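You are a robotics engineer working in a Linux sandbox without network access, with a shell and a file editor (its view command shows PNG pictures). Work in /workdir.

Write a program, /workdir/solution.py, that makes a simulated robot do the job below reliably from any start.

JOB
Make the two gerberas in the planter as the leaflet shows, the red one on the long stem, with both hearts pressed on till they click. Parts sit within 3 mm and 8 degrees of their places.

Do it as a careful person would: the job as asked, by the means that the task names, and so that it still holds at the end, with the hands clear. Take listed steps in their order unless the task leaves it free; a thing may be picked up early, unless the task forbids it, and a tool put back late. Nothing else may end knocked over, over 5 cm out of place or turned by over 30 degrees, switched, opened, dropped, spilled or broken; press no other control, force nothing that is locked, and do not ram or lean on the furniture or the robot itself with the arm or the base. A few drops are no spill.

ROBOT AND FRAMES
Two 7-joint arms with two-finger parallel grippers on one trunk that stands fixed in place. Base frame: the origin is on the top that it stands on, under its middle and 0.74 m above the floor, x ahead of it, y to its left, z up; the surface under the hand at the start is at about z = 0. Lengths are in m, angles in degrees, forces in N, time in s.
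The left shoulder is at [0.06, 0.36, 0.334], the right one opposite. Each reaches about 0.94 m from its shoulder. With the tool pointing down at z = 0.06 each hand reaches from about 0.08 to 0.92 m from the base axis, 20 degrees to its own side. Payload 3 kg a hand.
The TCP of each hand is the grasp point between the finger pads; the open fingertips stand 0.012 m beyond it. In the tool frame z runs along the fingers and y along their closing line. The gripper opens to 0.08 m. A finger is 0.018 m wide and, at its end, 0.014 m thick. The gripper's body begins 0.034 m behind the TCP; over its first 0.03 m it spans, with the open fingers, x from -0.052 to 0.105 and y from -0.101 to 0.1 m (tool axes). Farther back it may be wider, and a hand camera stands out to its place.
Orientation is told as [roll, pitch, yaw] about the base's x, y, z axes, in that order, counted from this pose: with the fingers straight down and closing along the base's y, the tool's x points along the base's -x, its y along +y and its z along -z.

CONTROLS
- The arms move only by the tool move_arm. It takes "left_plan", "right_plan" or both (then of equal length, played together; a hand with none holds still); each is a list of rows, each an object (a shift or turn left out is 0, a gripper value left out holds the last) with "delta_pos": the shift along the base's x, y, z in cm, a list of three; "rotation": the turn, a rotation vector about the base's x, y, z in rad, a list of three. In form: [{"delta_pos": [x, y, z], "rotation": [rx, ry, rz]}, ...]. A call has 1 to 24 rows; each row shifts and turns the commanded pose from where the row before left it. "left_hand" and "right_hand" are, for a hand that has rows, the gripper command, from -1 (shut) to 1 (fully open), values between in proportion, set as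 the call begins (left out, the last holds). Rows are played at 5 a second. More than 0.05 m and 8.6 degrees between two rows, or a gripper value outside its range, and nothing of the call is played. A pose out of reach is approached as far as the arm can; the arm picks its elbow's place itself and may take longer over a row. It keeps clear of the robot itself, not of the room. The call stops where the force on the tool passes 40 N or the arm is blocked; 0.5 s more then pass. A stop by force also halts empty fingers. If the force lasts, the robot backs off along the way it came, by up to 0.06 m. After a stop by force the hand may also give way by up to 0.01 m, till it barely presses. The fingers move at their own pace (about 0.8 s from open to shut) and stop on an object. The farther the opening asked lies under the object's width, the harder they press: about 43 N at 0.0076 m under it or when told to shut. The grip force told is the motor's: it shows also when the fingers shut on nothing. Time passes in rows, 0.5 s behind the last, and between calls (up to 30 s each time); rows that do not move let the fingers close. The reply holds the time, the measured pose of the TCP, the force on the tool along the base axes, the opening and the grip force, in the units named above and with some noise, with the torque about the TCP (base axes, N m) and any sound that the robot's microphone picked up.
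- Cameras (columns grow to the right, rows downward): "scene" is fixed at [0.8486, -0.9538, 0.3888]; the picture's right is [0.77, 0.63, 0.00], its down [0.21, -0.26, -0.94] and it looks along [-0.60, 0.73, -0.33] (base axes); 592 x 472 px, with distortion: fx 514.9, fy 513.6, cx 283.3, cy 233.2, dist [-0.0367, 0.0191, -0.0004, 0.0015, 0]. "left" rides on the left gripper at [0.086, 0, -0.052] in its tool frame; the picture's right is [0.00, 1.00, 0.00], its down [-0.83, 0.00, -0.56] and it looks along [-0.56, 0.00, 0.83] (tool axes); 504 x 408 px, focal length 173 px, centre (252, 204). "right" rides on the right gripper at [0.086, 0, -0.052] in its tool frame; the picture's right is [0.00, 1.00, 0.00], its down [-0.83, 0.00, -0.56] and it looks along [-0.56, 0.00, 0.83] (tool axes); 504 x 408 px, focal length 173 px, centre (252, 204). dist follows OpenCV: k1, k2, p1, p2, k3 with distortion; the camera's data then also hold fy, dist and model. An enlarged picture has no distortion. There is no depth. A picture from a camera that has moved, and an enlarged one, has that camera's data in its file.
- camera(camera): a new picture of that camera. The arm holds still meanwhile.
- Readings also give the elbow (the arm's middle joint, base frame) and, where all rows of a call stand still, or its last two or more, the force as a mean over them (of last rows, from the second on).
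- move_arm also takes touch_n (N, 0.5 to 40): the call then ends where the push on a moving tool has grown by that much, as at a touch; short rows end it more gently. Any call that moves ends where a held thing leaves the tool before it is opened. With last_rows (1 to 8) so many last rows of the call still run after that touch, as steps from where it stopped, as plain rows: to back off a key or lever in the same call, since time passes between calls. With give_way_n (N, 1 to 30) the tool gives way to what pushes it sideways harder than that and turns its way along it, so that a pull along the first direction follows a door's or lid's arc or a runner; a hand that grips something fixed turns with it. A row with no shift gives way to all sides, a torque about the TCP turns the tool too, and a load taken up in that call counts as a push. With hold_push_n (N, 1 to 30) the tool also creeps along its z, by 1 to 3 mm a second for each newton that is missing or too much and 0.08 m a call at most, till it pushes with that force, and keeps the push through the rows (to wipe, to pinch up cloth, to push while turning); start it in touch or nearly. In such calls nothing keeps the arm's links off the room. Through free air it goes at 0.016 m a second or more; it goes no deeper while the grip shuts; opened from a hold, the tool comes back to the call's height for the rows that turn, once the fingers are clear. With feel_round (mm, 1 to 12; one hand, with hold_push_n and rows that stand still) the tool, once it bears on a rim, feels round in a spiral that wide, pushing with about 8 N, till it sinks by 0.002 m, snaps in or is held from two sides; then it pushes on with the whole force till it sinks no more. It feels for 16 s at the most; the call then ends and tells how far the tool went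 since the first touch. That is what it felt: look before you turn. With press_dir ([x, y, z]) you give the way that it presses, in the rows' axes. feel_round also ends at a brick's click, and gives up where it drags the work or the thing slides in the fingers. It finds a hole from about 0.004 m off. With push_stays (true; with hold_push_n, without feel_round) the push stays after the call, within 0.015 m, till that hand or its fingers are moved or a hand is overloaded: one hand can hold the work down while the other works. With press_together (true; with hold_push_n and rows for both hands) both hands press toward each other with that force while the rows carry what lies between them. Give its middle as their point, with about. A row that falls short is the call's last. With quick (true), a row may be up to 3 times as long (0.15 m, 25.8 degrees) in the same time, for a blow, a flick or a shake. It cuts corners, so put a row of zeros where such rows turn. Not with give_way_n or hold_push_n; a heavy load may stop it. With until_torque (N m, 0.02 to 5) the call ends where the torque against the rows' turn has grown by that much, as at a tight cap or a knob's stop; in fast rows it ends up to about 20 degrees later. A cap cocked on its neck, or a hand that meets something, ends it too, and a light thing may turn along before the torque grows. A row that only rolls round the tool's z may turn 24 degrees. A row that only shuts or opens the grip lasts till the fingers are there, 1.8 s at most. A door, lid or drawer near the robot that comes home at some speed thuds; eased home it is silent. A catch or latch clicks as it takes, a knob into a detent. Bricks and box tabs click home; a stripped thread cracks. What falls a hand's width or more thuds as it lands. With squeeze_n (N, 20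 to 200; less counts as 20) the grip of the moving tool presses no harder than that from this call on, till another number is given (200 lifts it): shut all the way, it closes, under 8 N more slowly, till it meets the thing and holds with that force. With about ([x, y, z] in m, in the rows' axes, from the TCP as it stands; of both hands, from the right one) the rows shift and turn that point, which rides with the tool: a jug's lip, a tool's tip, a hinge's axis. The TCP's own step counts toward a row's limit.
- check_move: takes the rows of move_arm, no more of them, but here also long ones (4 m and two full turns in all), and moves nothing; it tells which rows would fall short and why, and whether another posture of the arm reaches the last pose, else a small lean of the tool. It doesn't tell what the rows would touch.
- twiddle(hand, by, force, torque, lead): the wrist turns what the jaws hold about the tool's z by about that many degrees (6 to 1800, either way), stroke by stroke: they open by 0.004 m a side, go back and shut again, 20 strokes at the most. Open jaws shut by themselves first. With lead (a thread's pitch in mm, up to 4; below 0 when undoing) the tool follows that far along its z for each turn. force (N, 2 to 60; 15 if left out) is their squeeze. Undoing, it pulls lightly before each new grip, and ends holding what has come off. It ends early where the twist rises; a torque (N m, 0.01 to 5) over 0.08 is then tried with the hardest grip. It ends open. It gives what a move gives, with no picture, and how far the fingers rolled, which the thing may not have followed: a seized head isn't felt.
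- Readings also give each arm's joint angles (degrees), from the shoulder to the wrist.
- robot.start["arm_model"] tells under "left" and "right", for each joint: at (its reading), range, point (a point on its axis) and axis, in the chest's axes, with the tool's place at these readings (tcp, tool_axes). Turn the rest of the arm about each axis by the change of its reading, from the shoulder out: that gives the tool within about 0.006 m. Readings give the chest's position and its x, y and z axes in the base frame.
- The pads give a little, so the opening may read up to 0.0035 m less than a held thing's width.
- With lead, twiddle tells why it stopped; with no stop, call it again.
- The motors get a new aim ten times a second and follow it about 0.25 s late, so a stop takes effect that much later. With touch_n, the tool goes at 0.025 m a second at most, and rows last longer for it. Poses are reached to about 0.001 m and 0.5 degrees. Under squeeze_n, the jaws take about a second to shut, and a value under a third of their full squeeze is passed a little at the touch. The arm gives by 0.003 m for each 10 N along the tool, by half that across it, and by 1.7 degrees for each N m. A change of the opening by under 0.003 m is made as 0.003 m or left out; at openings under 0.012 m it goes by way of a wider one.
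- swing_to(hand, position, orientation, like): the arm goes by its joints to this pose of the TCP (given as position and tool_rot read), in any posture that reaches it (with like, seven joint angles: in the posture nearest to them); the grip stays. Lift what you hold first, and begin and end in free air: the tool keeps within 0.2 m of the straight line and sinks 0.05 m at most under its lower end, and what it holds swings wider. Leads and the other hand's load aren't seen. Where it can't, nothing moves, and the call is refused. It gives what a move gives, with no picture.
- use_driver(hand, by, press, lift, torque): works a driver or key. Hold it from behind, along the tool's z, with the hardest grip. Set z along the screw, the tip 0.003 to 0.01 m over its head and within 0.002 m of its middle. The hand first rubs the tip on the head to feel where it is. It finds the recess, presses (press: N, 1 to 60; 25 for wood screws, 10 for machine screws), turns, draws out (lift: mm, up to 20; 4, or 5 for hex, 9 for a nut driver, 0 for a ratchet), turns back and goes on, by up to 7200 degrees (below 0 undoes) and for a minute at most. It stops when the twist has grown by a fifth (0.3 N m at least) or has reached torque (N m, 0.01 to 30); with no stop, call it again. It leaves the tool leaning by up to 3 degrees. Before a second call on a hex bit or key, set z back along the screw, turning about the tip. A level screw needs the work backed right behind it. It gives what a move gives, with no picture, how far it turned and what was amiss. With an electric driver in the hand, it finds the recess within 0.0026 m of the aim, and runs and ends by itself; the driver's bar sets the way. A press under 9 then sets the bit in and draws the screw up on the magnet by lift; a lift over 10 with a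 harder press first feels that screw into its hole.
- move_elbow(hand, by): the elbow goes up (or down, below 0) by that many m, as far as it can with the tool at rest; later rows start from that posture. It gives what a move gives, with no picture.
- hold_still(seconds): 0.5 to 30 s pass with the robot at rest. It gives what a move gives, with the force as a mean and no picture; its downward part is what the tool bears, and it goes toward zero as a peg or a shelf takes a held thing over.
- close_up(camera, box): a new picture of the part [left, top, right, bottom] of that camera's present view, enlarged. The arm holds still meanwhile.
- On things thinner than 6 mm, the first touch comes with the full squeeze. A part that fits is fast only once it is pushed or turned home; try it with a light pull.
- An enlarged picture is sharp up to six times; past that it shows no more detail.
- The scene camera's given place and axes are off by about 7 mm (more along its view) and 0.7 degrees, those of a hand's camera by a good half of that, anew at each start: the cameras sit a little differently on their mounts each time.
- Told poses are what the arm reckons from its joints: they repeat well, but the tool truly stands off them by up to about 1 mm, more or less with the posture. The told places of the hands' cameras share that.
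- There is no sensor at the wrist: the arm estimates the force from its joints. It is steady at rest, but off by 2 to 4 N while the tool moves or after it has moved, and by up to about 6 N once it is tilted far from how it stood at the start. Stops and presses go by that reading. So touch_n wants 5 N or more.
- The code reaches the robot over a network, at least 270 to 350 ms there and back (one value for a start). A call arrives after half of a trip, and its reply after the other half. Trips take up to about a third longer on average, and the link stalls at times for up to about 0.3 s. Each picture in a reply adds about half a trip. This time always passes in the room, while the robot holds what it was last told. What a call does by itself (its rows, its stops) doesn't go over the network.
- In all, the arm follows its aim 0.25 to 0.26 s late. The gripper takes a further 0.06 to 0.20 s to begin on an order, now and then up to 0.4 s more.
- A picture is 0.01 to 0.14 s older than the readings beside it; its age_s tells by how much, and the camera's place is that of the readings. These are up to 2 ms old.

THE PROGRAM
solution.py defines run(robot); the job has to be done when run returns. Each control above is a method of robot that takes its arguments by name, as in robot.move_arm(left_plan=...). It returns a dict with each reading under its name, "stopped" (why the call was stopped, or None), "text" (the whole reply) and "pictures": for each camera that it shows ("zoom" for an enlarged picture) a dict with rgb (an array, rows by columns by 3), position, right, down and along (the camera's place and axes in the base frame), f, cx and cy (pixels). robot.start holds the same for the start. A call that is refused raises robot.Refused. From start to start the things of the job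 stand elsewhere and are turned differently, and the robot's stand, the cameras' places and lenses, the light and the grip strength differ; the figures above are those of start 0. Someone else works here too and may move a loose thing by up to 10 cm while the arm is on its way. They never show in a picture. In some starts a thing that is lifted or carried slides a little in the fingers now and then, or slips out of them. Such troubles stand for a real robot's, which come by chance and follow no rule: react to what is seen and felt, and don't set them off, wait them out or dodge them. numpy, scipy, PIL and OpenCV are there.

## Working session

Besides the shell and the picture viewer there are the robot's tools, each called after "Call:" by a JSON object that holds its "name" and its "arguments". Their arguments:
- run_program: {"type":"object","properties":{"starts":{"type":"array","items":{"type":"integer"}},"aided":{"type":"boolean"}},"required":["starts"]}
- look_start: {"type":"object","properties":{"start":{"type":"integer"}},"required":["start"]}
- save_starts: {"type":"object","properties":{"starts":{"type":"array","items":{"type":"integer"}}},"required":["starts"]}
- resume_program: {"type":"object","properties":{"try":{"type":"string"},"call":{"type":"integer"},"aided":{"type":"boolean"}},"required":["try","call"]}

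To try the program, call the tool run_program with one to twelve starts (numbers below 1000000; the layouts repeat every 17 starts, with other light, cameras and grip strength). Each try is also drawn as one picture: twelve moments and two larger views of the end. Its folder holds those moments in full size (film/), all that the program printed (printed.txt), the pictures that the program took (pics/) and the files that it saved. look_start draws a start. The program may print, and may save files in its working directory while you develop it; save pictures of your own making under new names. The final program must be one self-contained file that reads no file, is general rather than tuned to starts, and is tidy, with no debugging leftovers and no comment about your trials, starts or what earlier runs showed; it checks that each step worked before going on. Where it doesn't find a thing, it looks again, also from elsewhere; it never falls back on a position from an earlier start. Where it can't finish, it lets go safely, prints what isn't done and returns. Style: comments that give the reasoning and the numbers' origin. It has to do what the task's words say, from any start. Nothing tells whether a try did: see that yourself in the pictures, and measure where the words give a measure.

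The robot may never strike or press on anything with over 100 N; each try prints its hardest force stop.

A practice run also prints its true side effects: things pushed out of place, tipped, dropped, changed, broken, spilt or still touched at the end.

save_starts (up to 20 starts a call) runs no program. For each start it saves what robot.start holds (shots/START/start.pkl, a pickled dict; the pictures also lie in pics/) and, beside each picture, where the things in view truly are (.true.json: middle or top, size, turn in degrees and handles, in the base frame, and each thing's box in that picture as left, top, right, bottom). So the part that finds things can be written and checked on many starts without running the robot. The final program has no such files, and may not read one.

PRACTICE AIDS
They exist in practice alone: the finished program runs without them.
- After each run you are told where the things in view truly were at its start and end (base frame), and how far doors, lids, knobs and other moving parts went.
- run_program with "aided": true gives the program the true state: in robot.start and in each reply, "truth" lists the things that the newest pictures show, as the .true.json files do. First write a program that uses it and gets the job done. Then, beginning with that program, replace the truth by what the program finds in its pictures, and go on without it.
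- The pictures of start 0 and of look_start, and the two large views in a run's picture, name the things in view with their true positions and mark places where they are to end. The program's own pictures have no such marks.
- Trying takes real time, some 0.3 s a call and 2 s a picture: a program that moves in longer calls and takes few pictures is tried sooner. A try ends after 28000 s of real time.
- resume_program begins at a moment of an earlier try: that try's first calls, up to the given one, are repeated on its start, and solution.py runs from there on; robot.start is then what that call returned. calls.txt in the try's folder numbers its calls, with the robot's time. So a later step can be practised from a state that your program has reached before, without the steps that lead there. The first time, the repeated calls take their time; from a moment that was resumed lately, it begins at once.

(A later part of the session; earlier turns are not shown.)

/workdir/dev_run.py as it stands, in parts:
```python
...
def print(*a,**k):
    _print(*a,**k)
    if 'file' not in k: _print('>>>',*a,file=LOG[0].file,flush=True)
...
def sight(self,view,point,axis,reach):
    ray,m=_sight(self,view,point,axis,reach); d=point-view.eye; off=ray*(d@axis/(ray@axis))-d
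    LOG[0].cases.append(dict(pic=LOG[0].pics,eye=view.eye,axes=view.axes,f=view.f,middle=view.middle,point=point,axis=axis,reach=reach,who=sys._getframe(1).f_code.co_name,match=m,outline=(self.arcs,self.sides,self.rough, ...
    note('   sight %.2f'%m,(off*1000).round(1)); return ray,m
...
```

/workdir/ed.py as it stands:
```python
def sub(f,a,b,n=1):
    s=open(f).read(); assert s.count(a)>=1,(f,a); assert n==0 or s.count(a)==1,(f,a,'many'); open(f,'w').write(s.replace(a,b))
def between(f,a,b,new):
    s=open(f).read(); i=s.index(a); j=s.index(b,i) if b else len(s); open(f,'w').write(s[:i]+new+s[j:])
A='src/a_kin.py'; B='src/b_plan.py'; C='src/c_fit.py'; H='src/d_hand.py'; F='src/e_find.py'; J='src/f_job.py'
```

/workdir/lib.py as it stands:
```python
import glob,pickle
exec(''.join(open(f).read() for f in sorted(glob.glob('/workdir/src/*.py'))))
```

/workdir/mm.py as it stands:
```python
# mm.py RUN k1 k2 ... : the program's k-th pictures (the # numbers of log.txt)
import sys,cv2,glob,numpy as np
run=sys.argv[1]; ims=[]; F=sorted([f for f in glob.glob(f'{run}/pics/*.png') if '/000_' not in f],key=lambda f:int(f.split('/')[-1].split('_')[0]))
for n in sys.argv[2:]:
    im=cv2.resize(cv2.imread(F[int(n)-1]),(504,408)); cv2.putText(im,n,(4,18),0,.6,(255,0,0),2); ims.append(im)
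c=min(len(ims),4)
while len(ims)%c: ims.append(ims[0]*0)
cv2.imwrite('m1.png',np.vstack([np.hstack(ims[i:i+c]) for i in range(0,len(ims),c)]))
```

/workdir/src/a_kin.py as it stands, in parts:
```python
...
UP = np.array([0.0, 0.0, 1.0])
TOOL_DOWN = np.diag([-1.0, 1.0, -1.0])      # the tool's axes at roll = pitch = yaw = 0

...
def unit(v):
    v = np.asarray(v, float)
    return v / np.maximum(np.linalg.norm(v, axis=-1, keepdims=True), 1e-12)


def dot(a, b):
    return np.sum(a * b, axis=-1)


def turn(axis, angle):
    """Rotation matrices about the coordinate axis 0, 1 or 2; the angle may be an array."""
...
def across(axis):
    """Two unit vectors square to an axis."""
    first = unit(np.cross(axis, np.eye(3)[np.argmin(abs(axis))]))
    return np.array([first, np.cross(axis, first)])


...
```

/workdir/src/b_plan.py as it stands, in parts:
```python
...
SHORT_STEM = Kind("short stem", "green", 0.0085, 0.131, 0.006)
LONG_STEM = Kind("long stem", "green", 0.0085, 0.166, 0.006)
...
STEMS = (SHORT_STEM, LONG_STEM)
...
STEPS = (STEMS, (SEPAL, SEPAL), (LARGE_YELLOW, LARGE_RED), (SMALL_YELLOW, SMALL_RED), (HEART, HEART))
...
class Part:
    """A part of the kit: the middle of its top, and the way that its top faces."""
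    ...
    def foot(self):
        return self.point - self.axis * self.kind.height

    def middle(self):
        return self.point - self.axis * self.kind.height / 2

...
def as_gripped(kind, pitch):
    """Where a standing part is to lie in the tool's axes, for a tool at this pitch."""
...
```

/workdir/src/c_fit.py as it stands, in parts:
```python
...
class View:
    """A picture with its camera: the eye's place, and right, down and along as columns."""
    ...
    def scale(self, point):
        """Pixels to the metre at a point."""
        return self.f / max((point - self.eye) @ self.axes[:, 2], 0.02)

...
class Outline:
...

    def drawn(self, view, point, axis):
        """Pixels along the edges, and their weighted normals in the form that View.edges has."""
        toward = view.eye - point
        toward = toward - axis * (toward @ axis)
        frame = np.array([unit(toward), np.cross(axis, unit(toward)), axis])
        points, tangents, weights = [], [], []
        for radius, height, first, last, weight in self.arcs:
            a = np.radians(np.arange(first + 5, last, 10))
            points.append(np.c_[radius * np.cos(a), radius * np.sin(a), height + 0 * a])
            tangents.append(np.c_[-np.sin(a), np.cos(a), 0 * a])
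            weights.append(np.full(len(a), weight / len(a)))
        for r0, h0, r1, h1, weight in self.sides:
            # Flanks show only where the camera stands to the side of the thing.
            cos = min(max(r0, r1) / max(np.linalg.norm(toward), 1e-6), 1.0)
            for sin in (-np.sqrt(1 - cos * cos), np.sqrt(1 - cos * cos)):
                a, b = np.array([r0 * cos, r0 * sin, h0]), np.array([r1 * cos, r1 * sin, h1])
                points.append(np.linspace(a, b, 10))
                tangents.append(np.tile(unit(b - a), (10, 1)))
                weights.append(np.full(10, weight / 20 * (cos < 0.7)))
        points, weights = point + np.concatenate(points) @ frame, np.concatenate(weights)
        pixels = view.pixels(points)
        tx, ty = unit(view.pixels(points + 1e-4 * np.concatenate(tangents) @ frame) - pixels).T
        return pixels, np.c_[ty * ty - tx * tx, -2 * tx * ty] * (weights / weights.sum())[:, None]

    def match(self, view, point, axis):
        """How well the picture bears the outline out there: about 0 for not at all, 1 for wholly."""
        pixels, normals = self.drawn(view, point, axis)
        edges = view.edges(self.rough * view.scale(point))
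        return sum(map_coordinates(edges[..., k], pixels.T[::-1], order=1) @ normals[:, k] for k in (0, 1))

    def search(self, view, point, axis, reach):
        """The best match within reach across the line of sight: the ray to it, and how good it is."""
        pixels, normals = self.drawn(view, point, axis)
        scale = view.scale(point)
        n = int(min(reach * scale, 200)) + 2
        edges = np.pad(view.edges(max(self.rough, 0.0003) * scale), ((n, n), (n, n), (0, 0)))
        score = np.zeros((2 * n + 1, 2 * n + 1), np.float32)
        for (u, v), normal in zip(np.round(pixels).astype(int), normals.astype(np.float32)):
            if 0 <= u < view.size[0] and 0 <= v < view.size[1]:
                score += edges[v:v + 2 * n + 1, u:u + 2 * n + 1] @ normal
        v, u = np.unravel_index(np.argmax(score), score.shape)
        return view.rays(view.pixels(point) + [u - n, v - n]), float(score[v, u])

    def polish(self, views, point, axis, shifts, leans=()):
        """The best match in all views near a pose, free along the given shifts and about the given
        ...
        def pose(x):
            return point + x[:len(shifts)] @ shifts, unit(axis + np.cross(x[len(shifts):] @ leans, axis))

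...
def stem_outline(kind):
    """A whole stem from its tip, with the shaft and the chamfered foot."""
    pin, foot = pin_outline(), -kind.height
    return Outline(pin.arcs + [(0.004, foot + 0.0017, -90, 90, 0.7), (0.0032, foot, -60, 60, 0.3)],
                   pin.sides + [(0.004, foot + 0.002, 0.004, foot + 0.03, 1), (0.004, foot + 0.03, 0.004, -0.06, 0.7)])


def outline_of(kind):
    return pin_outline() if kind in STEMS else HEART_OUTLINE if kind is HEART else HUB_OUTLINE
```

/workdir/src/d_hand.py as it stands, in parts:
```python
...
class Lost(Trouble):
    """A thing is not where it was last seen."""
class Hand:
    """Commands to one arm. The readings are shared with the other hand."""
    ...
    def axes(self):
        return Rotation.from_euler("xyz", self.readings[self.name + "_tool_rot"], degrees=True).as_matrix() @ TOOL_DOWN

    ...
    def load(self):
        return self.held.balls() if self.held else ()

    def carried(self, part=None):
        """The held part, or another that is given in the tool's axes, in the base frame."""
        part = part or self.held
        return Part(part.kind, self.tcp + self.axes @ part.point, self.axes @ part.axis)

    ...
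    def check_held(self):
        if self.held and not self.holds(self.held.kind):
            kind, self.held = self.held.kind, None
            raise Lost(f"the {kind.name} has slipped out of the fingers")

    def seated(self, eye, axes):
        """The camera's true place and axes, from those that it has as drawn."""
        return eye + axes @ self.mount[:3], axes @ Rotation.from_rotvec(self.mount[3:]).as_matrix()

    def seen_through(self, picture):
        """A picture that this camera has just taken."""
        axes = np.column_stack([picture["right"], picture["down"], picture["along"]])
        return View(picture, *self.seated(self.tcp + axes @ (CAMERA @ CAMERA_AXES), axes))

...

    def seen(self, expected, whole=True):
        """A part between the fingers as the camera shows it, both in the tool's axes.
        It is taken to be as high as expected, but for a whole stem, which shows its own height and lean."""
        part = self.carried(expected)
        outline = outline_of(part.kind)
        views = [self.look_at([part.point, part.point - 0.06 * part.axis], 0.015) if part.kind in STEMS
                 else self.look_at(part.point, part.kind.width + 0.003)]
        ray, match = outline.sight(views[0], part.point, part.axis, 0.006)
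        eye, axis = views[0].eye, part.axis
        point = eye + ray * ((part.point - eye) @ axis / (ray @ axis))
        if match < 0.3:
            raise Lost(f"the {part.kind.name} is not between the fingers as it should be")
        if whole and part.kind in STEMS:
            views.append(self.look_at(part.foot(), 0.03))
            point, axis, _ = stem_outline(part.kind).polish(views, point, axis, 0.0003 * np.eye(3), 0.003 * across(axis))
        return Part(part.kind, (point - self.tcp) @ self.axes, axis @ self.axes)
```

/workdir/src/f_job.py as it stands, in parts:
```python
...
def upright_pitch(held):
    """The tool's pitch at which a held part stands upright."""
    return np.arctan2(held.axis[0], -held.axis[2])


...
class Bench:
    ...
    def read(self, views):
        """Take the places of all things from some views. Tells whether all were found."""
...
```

```bash
cd /workdir; cat > r1.py <<'E'
from lib import *
import glob
run='runs/022_start67'; D=pickle.load(open(run+'/slide.pkl','rb'))
P=sorted([f for f in glob.glob(f'{run}/pics/*.png') if '/000_' not in f],key=lambda f:int(f.split('/')[-1].split('_')[0]))
K={k.name:k for s in STEPS for k in s}
def view(d):
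    rgb=cv2.imread(P[d['pic']-1])[...,::-1]; return View(dict(rgb=rgb,f=d['f'],cx=d['middle'][0]+.5,cy=d['middle'][1]+.5),d['eye'],d['vaxes'])
if __name__=='__main__':
  for d in D:
    k=K[d['kind']]; v=view(d); p=d['tcp']+d['axes']@d['held'][0]; a=d['axes']@d['held'][1]
    ray,m=outline_of(k).sight(v,p,a,.015); pt=v.eye+ray*((p-v.eye)@a/(ray@a))
    t=d['truth']; tm=((t['centre']-d['tcp'])@d['axes']-(d['held'][0]-d['held'][1]*k.height/2))*1000
    print(d['n'],d['tag'],'#%d'%d['pic'],d['hand'][0],k.name[:9],'%.2f'%m,((pt-p)@d['axes']*1000).round(1),tm.round(1),t['tilt'])
E
python3 r1.py
```

```text
1 up #3 r sepal rin 0.29 [-17.7  -3.6  -0. ] [0.2 0.7 0.6] 0
1 down #4 r sepal rin 0.29 [-17.7  -3.6   0. ] [-0.2  0.8  0.9] 0
2 up #6 r large red 0.28 [-18.6  -5.    0. ] [ 1.2 -1.1 -0.6] 0
2 down #7 r large red 0.30 [-18.6  -3.4  -0. ] [ 0.4 -1.2  0.3] 0
3 up #9 l small red 0.49 [-8.  -0.5 -0. ] [-0.6  0.4 -0. ] 0
3 down #10 l small red 0.49 [-8.  -0.5  0. ] [-0.9  0.1 -0.3] 0
4 up #12 r sepal rin 0.28 [-14.   -4.   -3.6] [-0.1  1.1  0.2] 0
5 up #15 r large yel 0.30 [-19.8  -4.9  -0. ] [-0.2  0.2  0.7] 0
5 down #16 r large yel 0.28 [-19.5  -4.1   0. ] [-0.7 -0.3  0.6] 0
6 up #18 l small yel 0.50 [-7.8 -0.4  0. ] [-0.8  0.   0.1] 0
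6 down #19 l small yel 0.53 [-7.4 -0.5 -0. ] [0.7 0.6 0.7] 0
7 up #21 l heart 0.59 [-5.3 -0.9 -0. ] [-0.1  0.   0.2] 1
7 down #22 l heart 0.63 [-5.2 -0.9  0. ] [0.8 0.3 0.4] 1
8 up #24 l heart 0.71 [-3.5 -0.3 -1.9] [-0.1 -0.3 -0.3] 0
8 down #25 l heart 0.71 [-3.5 -0.3 -1.9] [-0.2  0.6  0.2] 0
9 up #27 l long stem 0.47 [-7.8 -0.3  0. ] [0.5 0.  0.8] 0
9 down #28 l long stem 0.47 [-8.  -0.3 -0. ] [ 0.4 -0.4  0.6] 0
10 up #30 l short ste 0.52 [-6.5 -0.3 -0. ] [-1.4  0.2  0.1] 0
10 down #31 l short ste 0.52 [-6.4 -0.5 -0. ] [-0.8  0.6  0.3] 0
11 up #33 r sepal rin 0.30 [-17.9  -4.4  -0. ] [ 1.4 -0.4  0.8] 0
11 down #34 r sepal rin 0.30 [-18.   -4.6   0. ] [-4.7 88.1 29.3] 0
12 up #36 r large red 0.26 [-20.1  -5.   -0. ] [ 0.7 -1.2 -0.3] 0
12 down #37 r large red 0.27 [-19.6  -4.2  -0. ] [ 0.1 -1.  -0.3] 0
13 up #39 l small red 0.54 [-7.4 -0.4  0. ] [0.  0.  0.3] 0
13 down #40 l small red 0.53 [-7.4 -0.4  0. ] [-0.1 -0.5 -0.6] 0
14 up #42 l large yel 0.57 [-6.8 -0.4 -0. ] [ 0.7  0.3 -1.3] 0
14 down #43 l large yel 0.57 [-6.8 -0.5  0. ] [ 0.4  0.5 -0.5] 0
15 up #45 l small yel 0.54 [-7.4 -0.4 -0. ] [-1.  -0.3  0.5] 0
15 down #46 l small yel 0.56 [-7.4 -0.4  0. ] [0.2 0.6 0.2] 0
16 up #48 l heart 0.58 [-6.7 -1.   0. ] [-0.7  0.6  0.1] 0
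16 down #49 l heart 0.60 [-6.6 -1.1 -0. ] [-0.9  0.4  0.7] 0
17 up #51 l heart 0.68 [-3.5 -0.3 -1.9] [ 0.2 -0.  -0.3] 0
17 down #52 l heart 0.84 [-2.5 -0.4 -1.4] [-0.4  0.6  1.3] 0
18 up #55 l long stem 0.51 [-5.9 -0.4 -0. ] [ 0.2 -0.3  0.1] 0
18 down #56 l long stem 0.53 [-6.  -0.4  0. ] [-0.3  0.2  0.4] 0
19 up #58 l short ste 0.21 [22.9 -5.2 -0. ] [-0.7 -0.1 12.9] 0
19 down #59 l short ste 0.28 [-8.2 -0.6  0. ] [ 0.3  0.6 13.1] 0
20 up #61 r sepal rin 0.23 [-10.   -4.1  -5.4] [-0.9 -0.8 -0.6] 0
20 down #62 r sepal rin 0.24 [-9.9 -4.3 -5.4] [ 0.3 -0.8 -0.4] 0
21 up #64 r large red 0.28 [-20.5  -5.3   0. ] [-0.5 -0.8 -1.5] 0
21 down #65 r large red 0.32 [-19.9  -3.5  -0. ] [ 0.1 -0.4 -0.5] 0
22 up #67 l small red 0.64 [-2.9 -0.4 -1.6] [0.7 0.4 0.4] 0
22 down #68 l small red 0.65 [-2.8 -0.4 -1.6] [0.4 0.4 0.3] 0
23 up #70 l large yel 0.75 [-2.5 -0.4 -1.4] [ 0.7 -0.3  1.6] 0
23 down #71 l large yel 0.70 [-2.5 -0.5 -1.4] [0.3 0.4 0.5] 0
24 up #73 l small yel 0.69 [-3.5 -0.5 -1.9] [0.5 0.4 0.6] 0
24 down #74 l small yel 0.73 [-3.5 -0.5 -1.9] [-0.5 -0.1 -0.8] 0
25 up #76 l heart 0.70 [-3.3 -0.1 -1.8] [ 1.1 -0.  -0.1] 0
25 down #77 l heart 0.69 [-3.2 -0.1 -1.8] [ 1.2  0.3 -0. ] 0
26 up #79 r sepal rin 0.31 [-9.5 -3.7 -5.2] [0.4 0.7 0.2] 0
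26 down #80 r sepal rin 0.30 [-9.6 -4.5 -5.2] [ 0.2  0.1 -0.6] 0
27 up #82 r heart 0.57 [-6.6 -4.2 -5.3] [-0.4  0.9  0.7] 0
27 down #83 r heart 0.56 [-6.6 -4.3 -5.3] [-0.4  0.2  0.5] 0
28 up #85 r long stem 0.39 [-13.3  -3.9  -7.2] [ 0.2  1.  -0.5] 0
28 down #86 r long stem 0.39 [-13.3  -3.9  -7.2] [0.9 0.3 0.5] 0
29 up #90 r sepal rin 0.30 [-18.2  -3.5  -0. ] [0.1 0.4 0.4] 0
29 down #91 r sepal rin 0.30 [-18.2  -3.5  -0. ] [-0.2  0.2  1.6] 0
30 up #93 r large red 0.18 [-18.1  -4.6   0. ] [ 1.3 -1.3 -0.8] 0
30 down #94 r large red 0.31 [-17.2  -3.2   0. ] [ 1.4 -0.6  0.3] 0
31 up #96 l small red 0.46 [-8.6 -0.5 -0. ] [-0.2 -0.5 -0.8] 0
32 up #99 l large yel 0.53 [-7.1 -0.4  0. ] [ 0.7 -0.  -0.2] 0
32 down #100 l large yel 0.52 [-7.1 -0.4 -0. ] [1.  0.3 0.1] 0
33 up #102 l small yel 0.55 [-8.3 -0.5 -0. ] [-0.1  0.3 -0.2] 0
33 down #103 l small yel 0.55 [-8.  -0.4 -0. ] [-0.6  0.1 -0.8] 0
34 up #105 l heart 0.61 [-7.7 -1.2  0. ] [-1.7  0.1 -0.7] 0
34 down #106 l heart 0.64 [-6.9 -1.2  0. ] [-0.6  0.5  1.5] 0
35 up #108 r sepal rin 0.33 [-9.4 -4.6 -5.1] [-0.8  0.2  0.2] 0
35 down #109 r sepal rin 0.34 [-9.  -3.7 -4.9] [0.3 0.2 0.3] 0
36 up #111 r heart 0.57 [-6.7 -4.3 -5.4] [ 0.  -0.3 -0.6] 0
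36 down #112 r heart 0.56 [-6.7 -4.3 -5.4] [0.3 0.  0.1] 0
37 up #114 r short ste 0.17 [-16.5  -4.5  -0. ] [0.5 0.7 0.4] 0
37 down #115 r short ste 0.20 [-16.8  -4.5  -0. ] [-0.3  0.9 -0.6] 0
38 up #117 r long stem 0.13 [-17.8  -3.7   0. ] [-0.6  0.7  0.4] 0
38 down #118 r long stem 0.18 [-17.7  -4.5  -0. ] [0.6 1.  0. ] 1
```

```bash
cd /workdir; python3 mm.py runs/022_start67 27 30 58 85 3 21 24 67; cp m1.png m2.png; python3 mm.py runs/020_start67 42 43 44 45 46 76 77 80
```

```text
(no output)
```

View /workdir/m2.png

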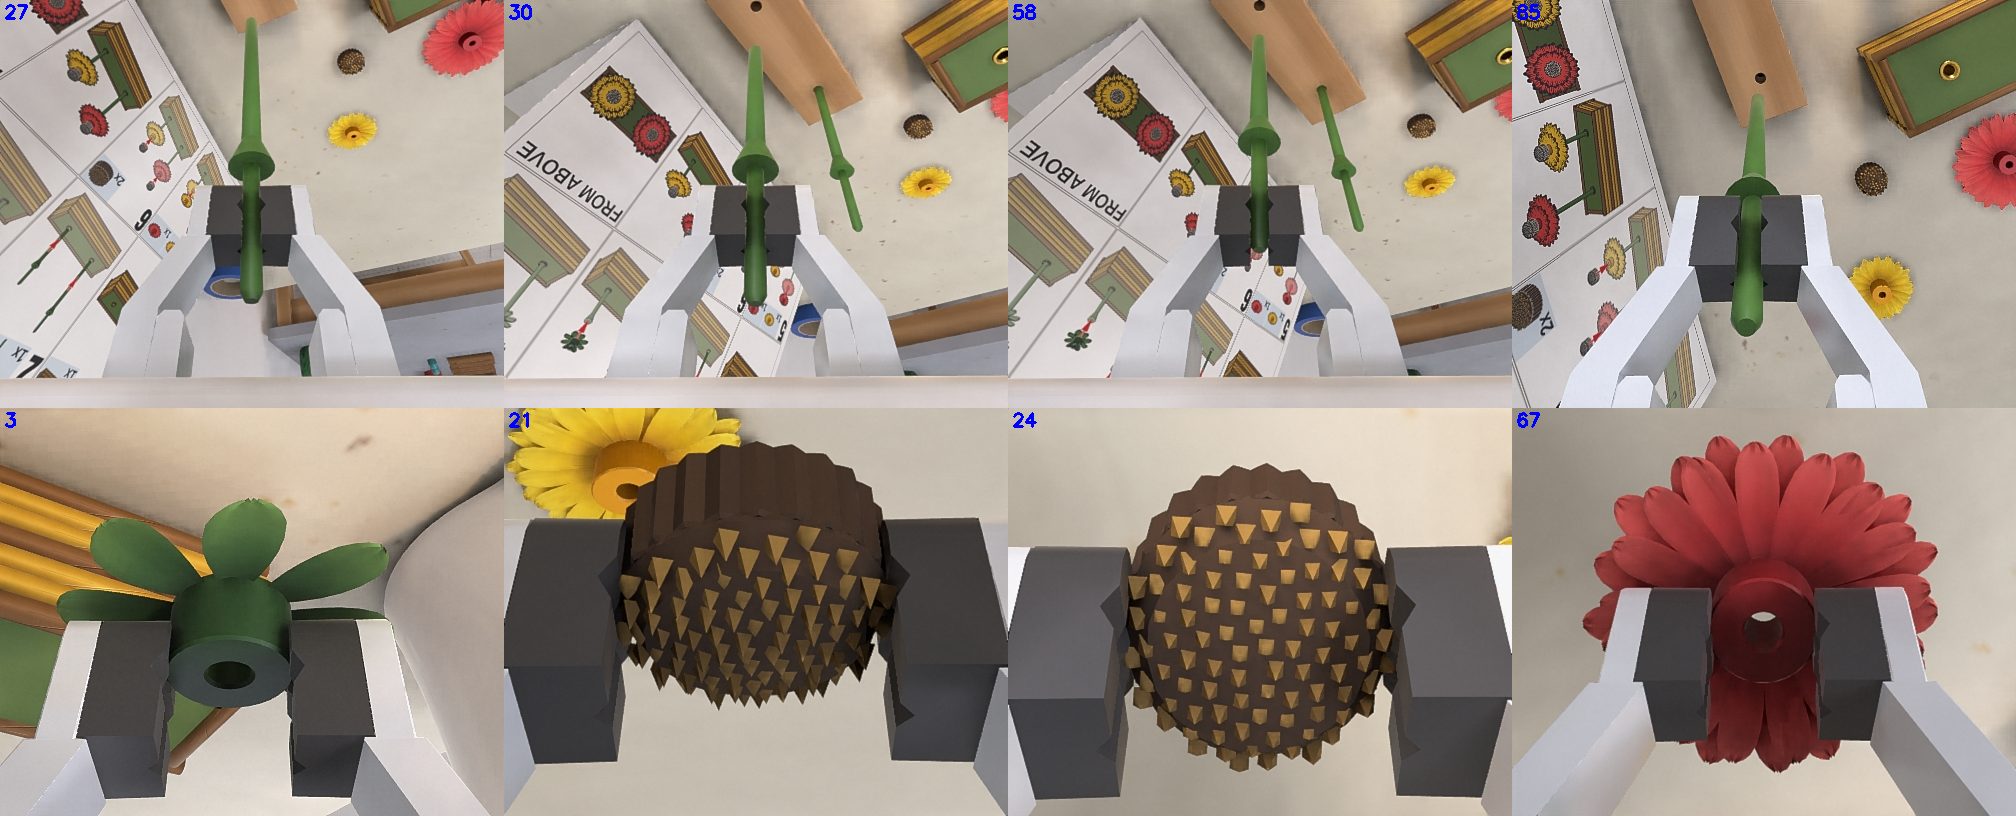

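View /workdir/m1.png

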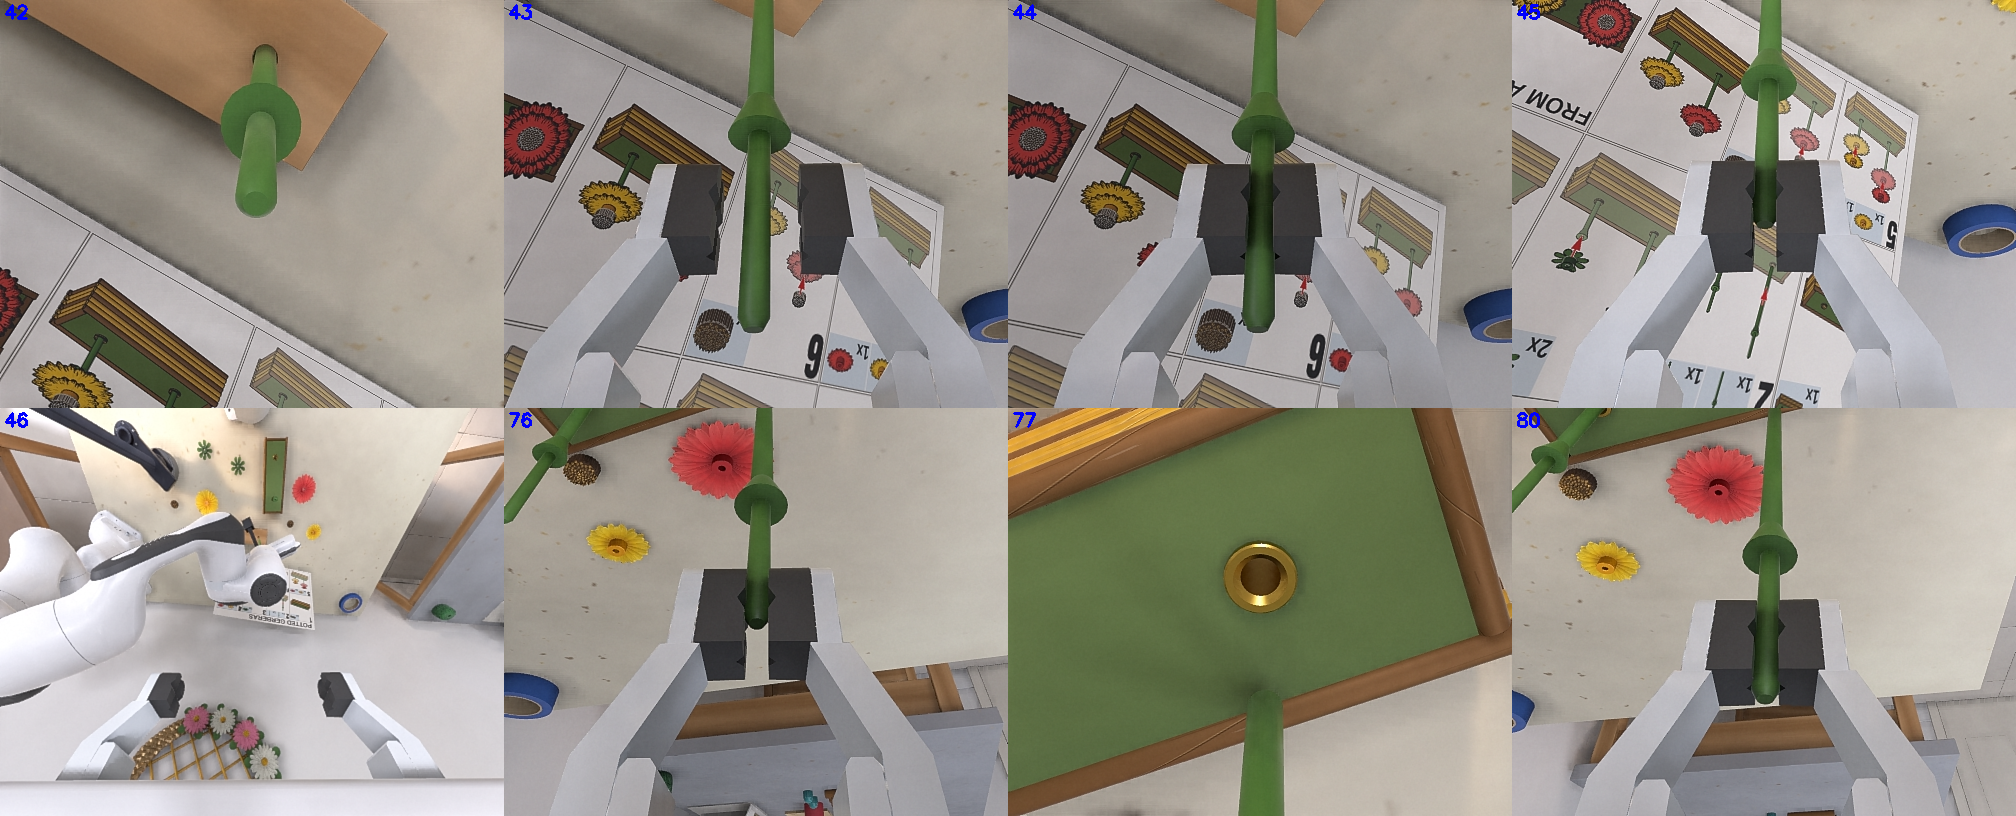

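```bash
cd /workdir; python3 - <<'E'
from ed import *
sub(C,'''        """Pixels to the metre at a point."""
        return self.f / max((point - self.eye) @ self.axes[:, 2], 0.02)''','''        """Pixels to the metre at a point, or amid several."""
        return self.f / max(np.mean((point - self.eye) @ self.axes[:, 2]), 0.02)''')
between(C,'    def drawn(','    def search(','''    def drawn(self, view, point, axis):
        """Pixels along the edges, and their weighted normals in the form that View.edges has. Poses may be arrays."""
        toward = view.eye - point
        toward = toward - axis * dot(toward, axis)[..., None]
        frame = np.stack([unit(toward), np.cross(axis, unit(toward)), axis + 0 * toward], -2)
        points, tangents, weights = [], [], []
        for radius, height, first, last, weight in self.arcs:
            a = np.radians(np.arange(first + 5, last, 10))
            points.append(np.c_[radius * np.cos(a), radius * np.sin(a), height + 0 * a])
            tangents.append(np.c_[-np.sin(a), np.cos(a), 0 * a])
            weights.append(np.full(len(a), weight / len(a)))
        for r0, h0, r1, h1, weight in self.sides:
            # Flanks show only where the camera stands to the side of the thing.
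            cos = min(max(r0, r1) / max(np.linalg.norm(toward, axis=-1).mean(), 1e-6), 1.0)
            for sin in (-np.sqrt(1 - cos * cos), np.sqrt(1 - cos * cos)):
                a, b = np.array([r0 * cos, r0 * sin, h0]), np.array([r1 * cos, r1 * sin, h1])
                points.append(np.linspace(a, b, 10))
                tangents.append(np.tile(unit(b - a), (10, 1)))
                weights.append(np.full(10, weight / 20 * (cos < 0.7)))
        points, weights = point[..., None, :] + np.concatenate(points) @ frame, np.concatenate(weights)
        pixels = view.pixels(points)
        tx, ty = np.moveaxis(unit(view.pixels(points + 1e-4 * np.concatenate(tangents) @ frame) - pixels), -1, 0)
        return pixels, np.stack([ty * ty - tx * tx, -2 * tx * ty], -1) * (weights / weights.sum())[:, None]

    def match(self, view, point, axis, slack=0.0):
        """How well the picture bears the outline out there: about 0 for not at all, 1 for wholly."""
        pixels, normals = self.drawn(view, point, axis)
        edges, where = view.edges(max(self.rough, slack) * view.scale(point)), np.moveaxis(pixels, -1, 0)[::-1]
        return sum(dot(map_coordinates(edges[..., k], where, order=1), normals[..., k]) for k in (0, 1))

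''')
between(H,'    def seen(',None,'''    def sighted(self, expected, flat):
        """A part between the fingers as the camera shows it, both in the tool's axes.
        One view can't tell depth, so the part is taken to have moved only square to the direction flat."""
        part = self.carried(expected)
        view = (self.look_at([part.point, part.point - 0.06 * part.axis], 0.015) if part.kind in STEMS
                else self.look_at(part.point, part.kind.width + 0.003))
        ray, match = outline_of(part.kind).sight(view, part.point, part.axis, 0.008)
        if match < 0.3:
            raise Lost(f"the {part.kind.name} is not between the fingers as it should be")
        flat = self.axes @ flat
        point = view.eye + ray * ((part.point - view.eye) @ flat / (ray @ flat))
        return Part(part.kind, (point - self.tcp) @ self.axes, expected.axis)

    def remeasure(self):
        """Find how the held part sits now. Its weight may have drawn it down along its axis,
        and a stem may have swung about the closing line, which the pads hold least."""
        self.check_held()
        held, part = self.held, self.carried()
        aside = np.cross(CLOSING, held.axis)
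        if held.kind not in STEMS:
            seen = self.sighted(Part(held.kind, held.point - self.bias, held.axis), aside)
            held.point += held.axis * ((seen.point + self.bias - held.point) @ held.axis)
            return
        outline, views = stem_outline(held.kind), [self.look_at([part.point, part.point - 0.085 * part.axis], 0.015)]
        reach, shift = (g.reshape(-1, 1) for g in np.meshgrid(np.arange(-0.008, 0.024, 0.0005), (-0.002, 0, 0.002)))
        options = []
        for swing in np.radians(np.arange(-16, 17)):
            axis = turn(1, swing) @ held.axis
            tips = self.tcp + (held.point[1] * CLOSING + shift * aside + reach * axis) @ self.axes.T
            scores = outline.match(views[0], tips, self.axes @ axis, slack=0.0005) - 0.05 * abs(swing)
            options.append((scores.max(), Part(held.kind, tips[scores.argmax()], self.axes @ axis)))
        part = max(options, key=lambda option: option[0])[1]
        views.append(self.look_at(part.foot(), 0.03))
        point, axis, match = outline.polish(views, part.point, part.axis, 0.0004 * np.eye(3), 0.006 * across(part.axis))
        self.held = Part(held.kind, (point - self.tcp) @ self.axes, axis @ self.axes)
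''')
sub(A,'TOOL_DOWN = ',"CLOSING = np.array([0.0, 1.0, 0.0])         # the fingers' closing line, in the tool's axes\nTOOL_DOWN = ")
E
cat > r2.py <<'E'
from lib import *
import glob,re,sys
def load(run):
    P=sorted([f for f in glob.glob(f'{run}/pics/*.png') if '/000_' not in f],key=lambda f:int(f.split('/')[-1].split('_')[0]))
    return P,pickle.load(open(run+'/cases.pkl','rb'))
class R: start=pickle.load(open('shots/16/start.pkl','rb'))
import json
for run in sys.argv[1:]:
    P,C=load(run); L=open(run+'/log.txt').read().split('\n'); name=None; pose={}
    mounts={l.split()[0]:np.array([float(x) for x in re.findall(r'-?\d+\.\d*',l)]) for l in L if ' mount ' in l}
    for i,l in enumerate(L):
        m=re.match(r'\d+ \d+s (\w+) (left|right) (\S*)(.*)',l)
        if not m: continue
        g=re.search(r't=\S+ (\[.*?\]) (\[.*?\])',l)
        if g: pose[m[2]]=(eval(g[1]),eval(g[2]))
        if m[1]=='close_up' and 'seen' in m[3] and 'stem' in [x for x in L[:i] if x.startswith('PICK')][-1] and 'close_up' not in L[i-1] and 'sight' not in L[i-1]:
            k=int(re.search(r'#(\d+)',l)[1]); n=m[2]; kind=LONG_STEM if 'long' in [x for x in L[:i] if x.startswith('PICK')][-1] else SHORT_STEM
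            two=any('#%d'%(k+1) in x and 'seen' in x and 'sight' in y for x,y in zip(L[i+1:i+4],L[i:i+3]))
            h=Hand(R,n,{n+'_position':pose[n][0],n+'_tool_rot':pose[n][1],n+'_width':.0052}); h.mount=np.r_[mounts[n][:3]/1000,np.radians(mounts[n][3:])]
            if 'w=0.005' not in [x for x in L[:i] if ' w=' in x and n in x][-1]: continue
            ks=[k,k+two]
            def look_at(p,mg):
                f=P[ks.pop(0)-1]; j=json.load(open(f[:-4]+'.json')); j['rgb']=cv2.imread(f)[...,::-1]; return h.seen_through(j)
            h.look_at=look_at; h.held=as_gripped(kind,round(np.arccos(-h.axes[2,2])*4)/4); t0=time.time() if 0 else 0
            h.remeasure(); tr=[x for x in L[i+1:i+6] if 'true middle' in x][:1]
            print(run[5:],k,two,kind.name,(h.held.middle()*1000).round(1),np.degrees(h.held.axis[:2]).round(1),tr)
E
time python3 r2.py runs/020_start67 runs/020_start54 runs/020_start64 runs/018_start51 runs/020_start53
```

```text
020_start67 34 False short stem [ 0.   0.1 47.5] [-0.1 -0. ] ['   true middle in tool [ 0.9  0.2 47.6] tilt 0']
020_start67 35 True short stem [-5.2 -0.1 45.2] [9.4 0.3] ['   true middle in tool [ 1.2  0.5 48.2] tilt 0']
020_start67 39 True short stem [-5.3 -0.  48.7] [9.6 0. ] ['   true middle in tool [ 1.2  0.5 48.2] tilt 0']
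020_start67 44 False long stem [-17.6   0.1  68.5] [15.9 -0.2] ['   true middle in tool [ 1.2  0.9 65.3] tilt 0']
020_start67 45 False long stem [-28.5   0.6  81. ] [16.9 -0.6] ['   true middle in tool [ 1.4  0.6 82.5] tilt 0']
020_start67 67 False long stem [-5.1  0.8 82.3] [ 3.6 -0.5] ['   true middle in tool [-5.   1.9 82.1] tilt 4']
020_start67 76 True long stem [-14.8   0.1  82.4] [10.8 -0.1] ['   true middle in tool [-13.9   1.   82.2] tilt 11']
020_start67 80 False long stem [-12.   -0.1  73.4] [10.9  0.1] ['   true middle in tool [-7.6  1.  73.4] tilt 7']
020_start67 89 True long stem [-11.9  -0.1  73.9] [10.3  0.1] ['   true middle in tool [-7.4  0.6 73.3] tilt 7']
020_start67 93 True long stem [-12.3  -0.2  72.9] [11.4  0.3] ['   true middle in tool [-7.6  0.6 73. ] tilt 7']
020_start54 43 False short stem [-6.8  0.1 49.5] [ 9.4 -0.4] ['   true middle in tool [ 0.7  0.1 46.1] tilt 0']
020_start54 44 True short stem [-3.3 -0.1 45.9] [ 7.4 -0.4] ['   true middle in tool [ 0.5  0.  46.3] tilt 0']
020_start54 48 True short stem [-10.3   0.4  51.7] [ 9.1 -0.3] ['   true middle in tool [ 1.3 -0.  46.5] tilt 0']
020_start54 53 False long stem [-14.3   0.   68. ] [14.2 -0.1] ['   true middle in tool [ 1.4  0.1 64.2] tilt 0']
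020_start54 54 True long stem [-14.7   0.1  68.6] [13.7 -0.1] ['   true middle in tool [ 1.8  0.  64.5] tilt 0']
020_start54 58 True long stem [-14.8   0.5  67.2] [13.9 -0.3] ['   true middle in tool [ 1.6 -0.  64.5] tilt 0']
020_start64 35 False short stem [-6.9  0.3 49.7] [ 9.2 -0.3] ['   true middle in tool [-0.2 -0.  46.5] tilt 0']
020_start64 36 True short stem [-3.   0.2 45.9] [ 6.8 -0.2] ['   true middle in tool [ 0.1 -0.  47.2] tilt 0']
020_start64 40 True short stem [-3.7  0.3 46.6] [ 7.1 -0.2] ['   true middle in tool [ 0.5  0.2 46.9] tilt 0']
020_start64 45 False long stem [-13.   -0.1  66. ] [12.7  0.3] ['   true middle in tool [ 0.4  0.1 64.7] tilt 0']
020_start64 46 True long stem [-15.9   0.1  68.8] [14.   0.2] ['   true middle in tool [ 0.3 -0.4 64.5] tilt 0']
020_start64 50 True long stem [-12.9   0.6  65.8] [12.8 -0.4] ['   true middle in tool [ 0.4 -0.3 64.3] tilt 0']
018_start51 35 False short stem [-4.9  0.4 45.4] [ 9.  -0.3] ['   true middle in tool [-1.1 -1.  47.6] tilt 0']
018_start51 36 True short stem [-1.7  0.2 45.3] [ 7.1 -0.3] ['   true middle in tool [-0.8 -1.2 48.4] tilt 0']
018_start51 39 True short stem [-2.3  0.5 46.3] [ 5.8 -0.5] ['   true middle in tool [-1.2 -0.5 47.8] tilt 0']
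018_start51 44 False long stem [-0.8  0.3 64.3] [ 2.2 -0.1] ['   true middle in tool [ 0.5 -0.7 64.9] tilt 0']
018_start51 45 True long stem [-0.7  0.3 64.7] [ 1.5 -0. ] ['   true middle in tool [ 0.1 -0.9 64.8] tilt 0']
018_start51 49 True long stem [-0.1  0.6 65.4] [-0.1 -0.2] ['   true middle in tool [ 0.6 -0.7 65.5] tilt 0']
020_start53 35 False short stem [-0.   0.  46.9] [-0.1  0.1] ['   true middle in tool [ 0.5  0.  46.9] tilt 0']
020_start53 36 True short stem [-0.2  0.1 46.1] [2.1 0.1] ['   true middle in tool [-0.4 -0.1 47.7] tilt 0']
020_start53 40 True short stem [-0.   0.1 46.9] [0. 0.] ['   true middle in tool [-0.1 -0.4 47.3] tilt 0']
020_start53 45 False long stem [ 0.1  0.2 65.6] [-0.1 -0.1] ['   true middle in tool [ 0.3  0.4 65.9] tilt 0']
020_start53 46 True long stem [-0.   0.1 65.3] [ 0.5 -0. ] ['   true middle in tool [-0.4  0.4 66.5] tilt 0']
020_start53 50 True long stem [-0.1  0.1 65.4] [ 0.4 -0. ] ['   true middle in tool [ 0.3  0.5 66.3] tilt 0']
real	0m10.664s
user	0m10.599s
sys	0m0.184s
```

```bash
cd /workdir; grep mount runs/020_start67/log.txt; python3 - <<'E'
from ed import *
between(H,'        outline, views = stem_outline',None,'''        outline, whole = stem_outline(held.kind), self.look_at([part.point, part.foot() - 0.03 * part.axis], 0.015)
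        reach, shift = (g.reshape(-1, 1) for g in np.meshgrid(np.arange(-0.008, 0.024, 0.0005), (-0.002, 0, 0.002)))
        options = []
        for swing in np.radians(np.arange(-16, 16.1, 0.5)):
            axis = turn(1, swing) @ held.axis
            tips = self.tcp + (held.point[1] * CLOSING + shift * aside + reach * axis) @ self.axes.T
            scores = outline.match(whole, tips, self.axes @ axis) - 0.1 * abs(swing)
            options.append((scores.max(), Part(held.kind, tips[scores.argmax()], self.axes @ axis)))
        part = max(options, key=lambda option: option[0])[1]
        views = [whole, self.look_at([part.point, part.point - 0.06 * part.axis], 0.015), self.look_at(part.foot(), 0.03)]
        point, axis, _ = outline.polish(views, part.point, part.axis, 0.0004 * np.eye(3), 0.004 * across(part.axis))
        self.held = Part(held.kind, (point - self.tcp) @ self.axes, axis @ self.axes)
''')
E
cat > r3.py <<'E'
from r1 import *
import time
class R: start=pickle.load(open('shots/16/start.pkl','rb'))
import re
mounts={l.split()[0]:np.array([float(x) for x in re.findall(r'-?\d+\.\d*',l)]) for l in open('runs/020_start67/log.txt') if ' mount ' in l}
for d in D:
    k=K[d['kind']]; n=d['hand']; v=view(d)
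    h=Hand(R,n,{n+'_position':d['tcp'],n+'_tool_rot':Rotation.from_matrix(d['axes']@TOOL_DOWN).as_euler('xyz',degrees=True),n+'_width':k.width-.001}); h.mount=np.r_[mounts[n][:3]/1000,np.radians(mounts[n][3:])]
    v.eye,v.axes=h.seated(v.eye,v.axes); h.look_at=lambda *a:v; h.held=Part(k,*d['held']); t0=time.time()
    try: h.remeasure()
    except Lost as e: print(e); continue
    t=d['truth']; tm=((t['centre']-d['tcp'])@d['axes']-(d['held'][0]-d['held'][1]*k.height/2))*1000
    print(d['n'],d['tag'],'#%d'%d['pic'],n[0],k.name[:9],'p%.2f'%upright_pitch(Part(k,*d['held'])),((h.held.middle()-Part(k,*d['held']).middle())*1000).round(1),np.degrees(h.held.axis-d['held'][1]).round(1),tm.round(1),'%.1fs'%(time.time()-t0))
E
python3 r3.py
```

```text
left mount [ 0.9 -4.2 -0. ] [0.03 0.1  0.05]
right mount [ 3.  -6.2  8.3] [-0.19  0.38 -0.01]
1 up #3 r sepal rin p0.00 [0.  0.  0.1] [0. 0. 0.] [0.2 0.7 0.6] 0.0s
1 down #4 r sepal rin p0.00 [0.  0.  0.1] [0. 0. 0.] [-0.2  0.8  0.9] 0.0s
2 up #6 r large red p0.00 [ 0.   0.  -0.3] [0. 0. 0.] [ 1.2 -1.1 -0.6] 0.0s
2 down #7 r large red p0.00 [ 0.   0.  -0.3] [0. 0. 0.] [ 0.4 -1.2  0.3] 0.0s
3 up #9 l small red p0.00 [ 0.   0.  -0.5] [0. 0. 0.] [-0.6  0.4 -0. ] 0.0s
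3 down #10 l small red p0.00 [ 0.   0.  -0.5] [0. 0. 0.] [-0.9  0.1 -0.3] 0.0s
4 up #12 r sepal rin p0.25 [ 0.5  0.  -1.8] [0. 0. 0.] [-0.1  1.1  0.2] 0.0s
5 up #15 r large yel p0.00 [ 0.   0.  -0.8] [0. 0. 0.] [-0.2  0.2  0.7] 0.0s
5 down #16 r large yel p0.00 [ 0.   0.  -0.8] [0. 0. 0.] [-0.7 -0.3  0.6] 0.0s
6 up #18 l small yel p0.00 [ 0.   0.  -0.1] [0. 0. 0.] [-0.8  0.   0.1] 0.0s
6 down #19 l small yel p0.00 [ 0.   0.  -0.1] [0. 0. 0.] [0.7 0.6 0.7] 0.0s
7 up #21 l heart p0.00 [0.  0.  0.3] [0. 0. 0.] [-0.1  0.   0.2] 0.0s
7 down #22 l heart p0.00 [0.  0.  0.3] [0. 0. 0.] [0.8 0.3 0.4] 0.0s
8 up #24 l heart p0.50 [-0.3  0.   0.6] [0. 0. 0.] [-0.1 -0.3 -0.3] 0.0s
8 down #25 l heart p0.50 [-0.4  0.   0.7] [0. 0. 0.] [-0.2  0.6  0.2] 0.0s
9 up #27 l long stem p0.00 [0.7 0.5 0.7] [-0.3  0.1  0. ] [0.5 0.  0.8] 0.4s
9 down #28 l long stem p0.00 [0.9 0.5 0.5] [-0.2  0.1  0. ] [ 0.4 -0.4  0.6] 0.4s
10 up #30 l short ste p0.00 [-0.9  0.5  0.4] [0.4 0.1 0. ] [-1.4  0.2  0.1] 0.4s
10 down #31 l short ste p0.00 [-0.9  0.5  0.4] [0.5 0.1 0. ] [-0.8  0.6  0.3] 0.4s
11 up #33 r sepal rin p0.00 [ 0.   0.  -0.1] [0. 0. 0.] [ 1.4 -0.4  0.8] 0.0s
11 down #34 r sepal rin p0.00 [ 0.   0.  -0.1] [0. 0. 0.] [-4.7 88.1 29.3] 0.0s
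12 up #36 r large red p0.00 [ 0.   0.  -0.9] [0. 0. 0.] [ 0.7 -1.2 -0.3] 0.0s
12 down #37 r large red p0.00 [ 0.   0.  -0.9] [0. 0. 0.] [ 0.1 -1.  -0.3] 0.0s
13 up #39 l small red p0.00 [ 0.   0.  -0.2] [0. 0. 0.] [0.  0.  0.3] 0.0s
13 down #40 l small red p0.00 [ 0.   0.  -0.2] [0. 0. 0.] [-0.1 -0.5 -0.6] 0.0s
14 up #42 l large yel p0.00 [0.  0.  0.1] [0. 0. 0.] [ 0.7  0.3 -1.3] 0.0s
14 down #43 l large yel p0.00 [0.  0.  0.1] [0. 0. 0.] [ 0.4  0.5 -0.5] 0.0s
15 up #45 l small yel p0.00 [0. 0. 0.] [0. 0. 0.] [-1.  -0.3  0.5] 0.0s
15 down #46 l small yel p0.00 [0. 0. 0.] [0. 0. 0.] [0.2 0.6 0.2] 0.0s
16 up #48 l heart p0.00 [ 0.   0.  -0.4] [0. 0. 0.] [-0.7  0.6  0.1] 0.0s
16 down #49 l heart p0.00 [ 0.   0.  -0.3] [0. 0. 0.] [-0.9  0.4  0.7] 0.0s
17 up #51 l heart p0.50 [-0.3  0.   0.5] [0. 0. 0.] [ 0.2 -0.  -0.3] 0.0s
17 down #52 l heart p0.50 [-1.3  0.   2.4] [0. 0. 0.] [-0.4  0.6  1.3] 0.0s
18 up #55 l long stem p0.00 [-0.1  0.6  0.2] [0.4 0.  0. ] [ 0.2 -0.3  0.1] 0.5s
18 down #56 l long stem p0.00 [0.1 0.6 0. ] [0.4 0.  0. ] [-0.3  0.2  0.4] 0.5s
19 up #58 l short ste p0.00 [-0.4  0.3 13.4] [0.2 0.3 0. ] [-0.7 -0.1 12.9] 0.4s
19 down #59 l short ste p0.00 [-0.5  0.5 13.2] [0.6 0.1 0. ] [ 0.3  0.6 13.1] 0.4s
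20 up #61 r sepal rin p0.50 [ 1.3  0.  -2.3] [0. 0. 0.] [-0.9 -0.8 -0.6] 0.0s
20 down #62 r sepal rin p0.50 [ 1.2  0.  -2.1] [0. 0. 0.] [ 0.3 -0.8 -0.4] 0.0s
21 up #64 r large red p0.00 [ 0.  0. -1.] [0. 0. 0.] [-0.5 -0.8 -1.5] 0.0s
21 down #65 r large red p0.00 [ 0.   0.  -0.9] [0. 0. 0.] [ 0.1 -0.4 -0.5] 0.0s
22 up #67 l small red p0.50 [-1.   0.   1.9] [0. 0. 0.] [0.7 0.4 0.4] 0.0s
22 down #68 l small red p0.50 [-1.1  0.   2. ] [0. 0. 0.] [0.4 0.4 0.3] 0.0s
23 up #70 l large yel p0.50 [-1.4  0.   2.6] [0. 0. 0.] [ 0.7 -0.3  1.6] 0.0s
23 down #71 l large yel p0.50 [-1.4  0.   2.6] [0. 0. 0.] [0.3 0.4 0.5] 0.0s
24 up #73 l small yel p0.50 [-0.4  0.   0.7] [0. 0. 0.] [0.5 0.4 0.6] 0.0s
24 down #74 l small yel p0.50 [-0.4  0.   0.7] [0. 0. 0.] [-0.5 -0.1 -0.8] 0.0s
25 up #76 l heart p0.50 [-0.6  0.   1.2] [0. 0. 0.] [ 1.1 -0.  -0.1] 0.0s
25 down #77 l heart p0.50 [-0.7  0.   1.2] [0. 0. 0.] [ 1.2  0.3 -0. ] 0.0s
26 up #79 r sepal rin p0.50 [ 1.   0.  -1.8] [0. 0. 0.] [0.4 0.7 0.2] 0.0s
26 down #80 r sepal rin p0.50 [ 1.   0.  -1.8] [0. 0. 0.] [ 0.2  0.1 -0.6] 0.0s
27 up #82 r heart p0.68 [ 0.3  0.  -0.4] [0. 0. 0.] [-0.4  0.9  0.7] 0.0s
27 down #83 r heart p0.68 [ 0.2  0.  -0.2] [0. 0. 0.] [-0.4  0.2  0.5] 0.0s
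28 up #85 r long stem p0.50 [-0.7  0.1 -0.5] [-0.2 -0.  -0.1] [ 0.2  1.  -0.5] 0.4s
28 down #86 r long stem p0.50 [-0.4 -0.  -1.1] [0.2 0.1 0.1] [0.9 0.3 0.5] 0.5s
29 up #90 r sepal rin p0.00 [ 0.  0. -0.] [0. 0. 0.] [0.1 0.4 0.4] 0.0s
29 down #91 r sepal rin p0.00 [ 0.  0. -0.] [0. 0. 0.] [-0.2  0.2  1.6] 0.0s
30 up #93 r large red p0.00 [0.  0.  0.4] [0. 0. 0.] [ 1.3 -1.3 -0.8] 0.0s
30 down #94 r large red p0.00 [0.  0.  0.4] [0. 0. 0.] [ 1.4 -0.6  0.3] 0.0s
31 up #96 l small red p0.00 [ 0.   0.  -0.8] [0. 0. 0.] [-0.2 -0.5 -0.8] 0.0s
32 up #99 l large yel p0.00 [0. 0. 0.] [0. 0. 0.] [ 0.7 -0.  -0.2] 0.0s
32 down #100 l large yel p0.00 [0. 0. 0.] [0. 0. 0.] [1.  0.3 0.1] 0.0s
33 up #102 l small yel p0.00 [ 0.   0.  -0.4] [0. 0. 0.] [-0.1  0.3 -0.2] 0.0s
33 down #103 l small yel p0.00 [ 0.   0.  -0.4] [0. 0. 0.] [-0.6  0.1 -0.8] 0.0s
34 up #105 l heart p0.00 [ 0.   0.  -1.1] [0. 0. 0.] [-1.7  0.1 -0.7] 0.0s
34 down #106 l heart p0.00 [ 0.   0.  -0.4] [0. 0. 0.] [-0.6  0.5  1.5] 0.0s
35 up #108 r sepal rin p0.50 [ 0.6  0.  -1.1] [0. 0. 0.] [-0.8  0.2  0.2] 0.0s
35 down #109 r sepal rin p0.50 [ 0.6  0.  -1.1] [0. 0. 0.] [0.3 0.2 0.3] 0.0s
36 up #111 r heart p0.68 [ 0.5  0.  -0.7] [0. 0. 0.] [ 0.  -0.3 -0.6] 0.0s
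36 down #112 r heart p0.68 [ 0.5  0.  -0.6] [0. 0. 0.] [0.3 0.  0.1] 0.0s
37 up #114 r short ste p0.00 [-0.2 -0.1 -0.8] [-0.2  0.2  0. ] [0.5 0.7 0.4] 0.4s
37 down #115 r short ste p0.00 [ 0.  -0.  -0.9] [-0.1  0.1  0. ] [-0.3  0.9 -0.6] 0.4s
38 up #117 r long stem p0.00 [-0.8  0.  -0.5] [-0.7 -0.   0. ] [-0.6  0.7  0.4] 0.4s
38 down #118 r long stem p0.00 [-0.8 -0.1 -0.5] [-0.7  0.1  0. ] [0.6 1.  0. ] 0.4s
```

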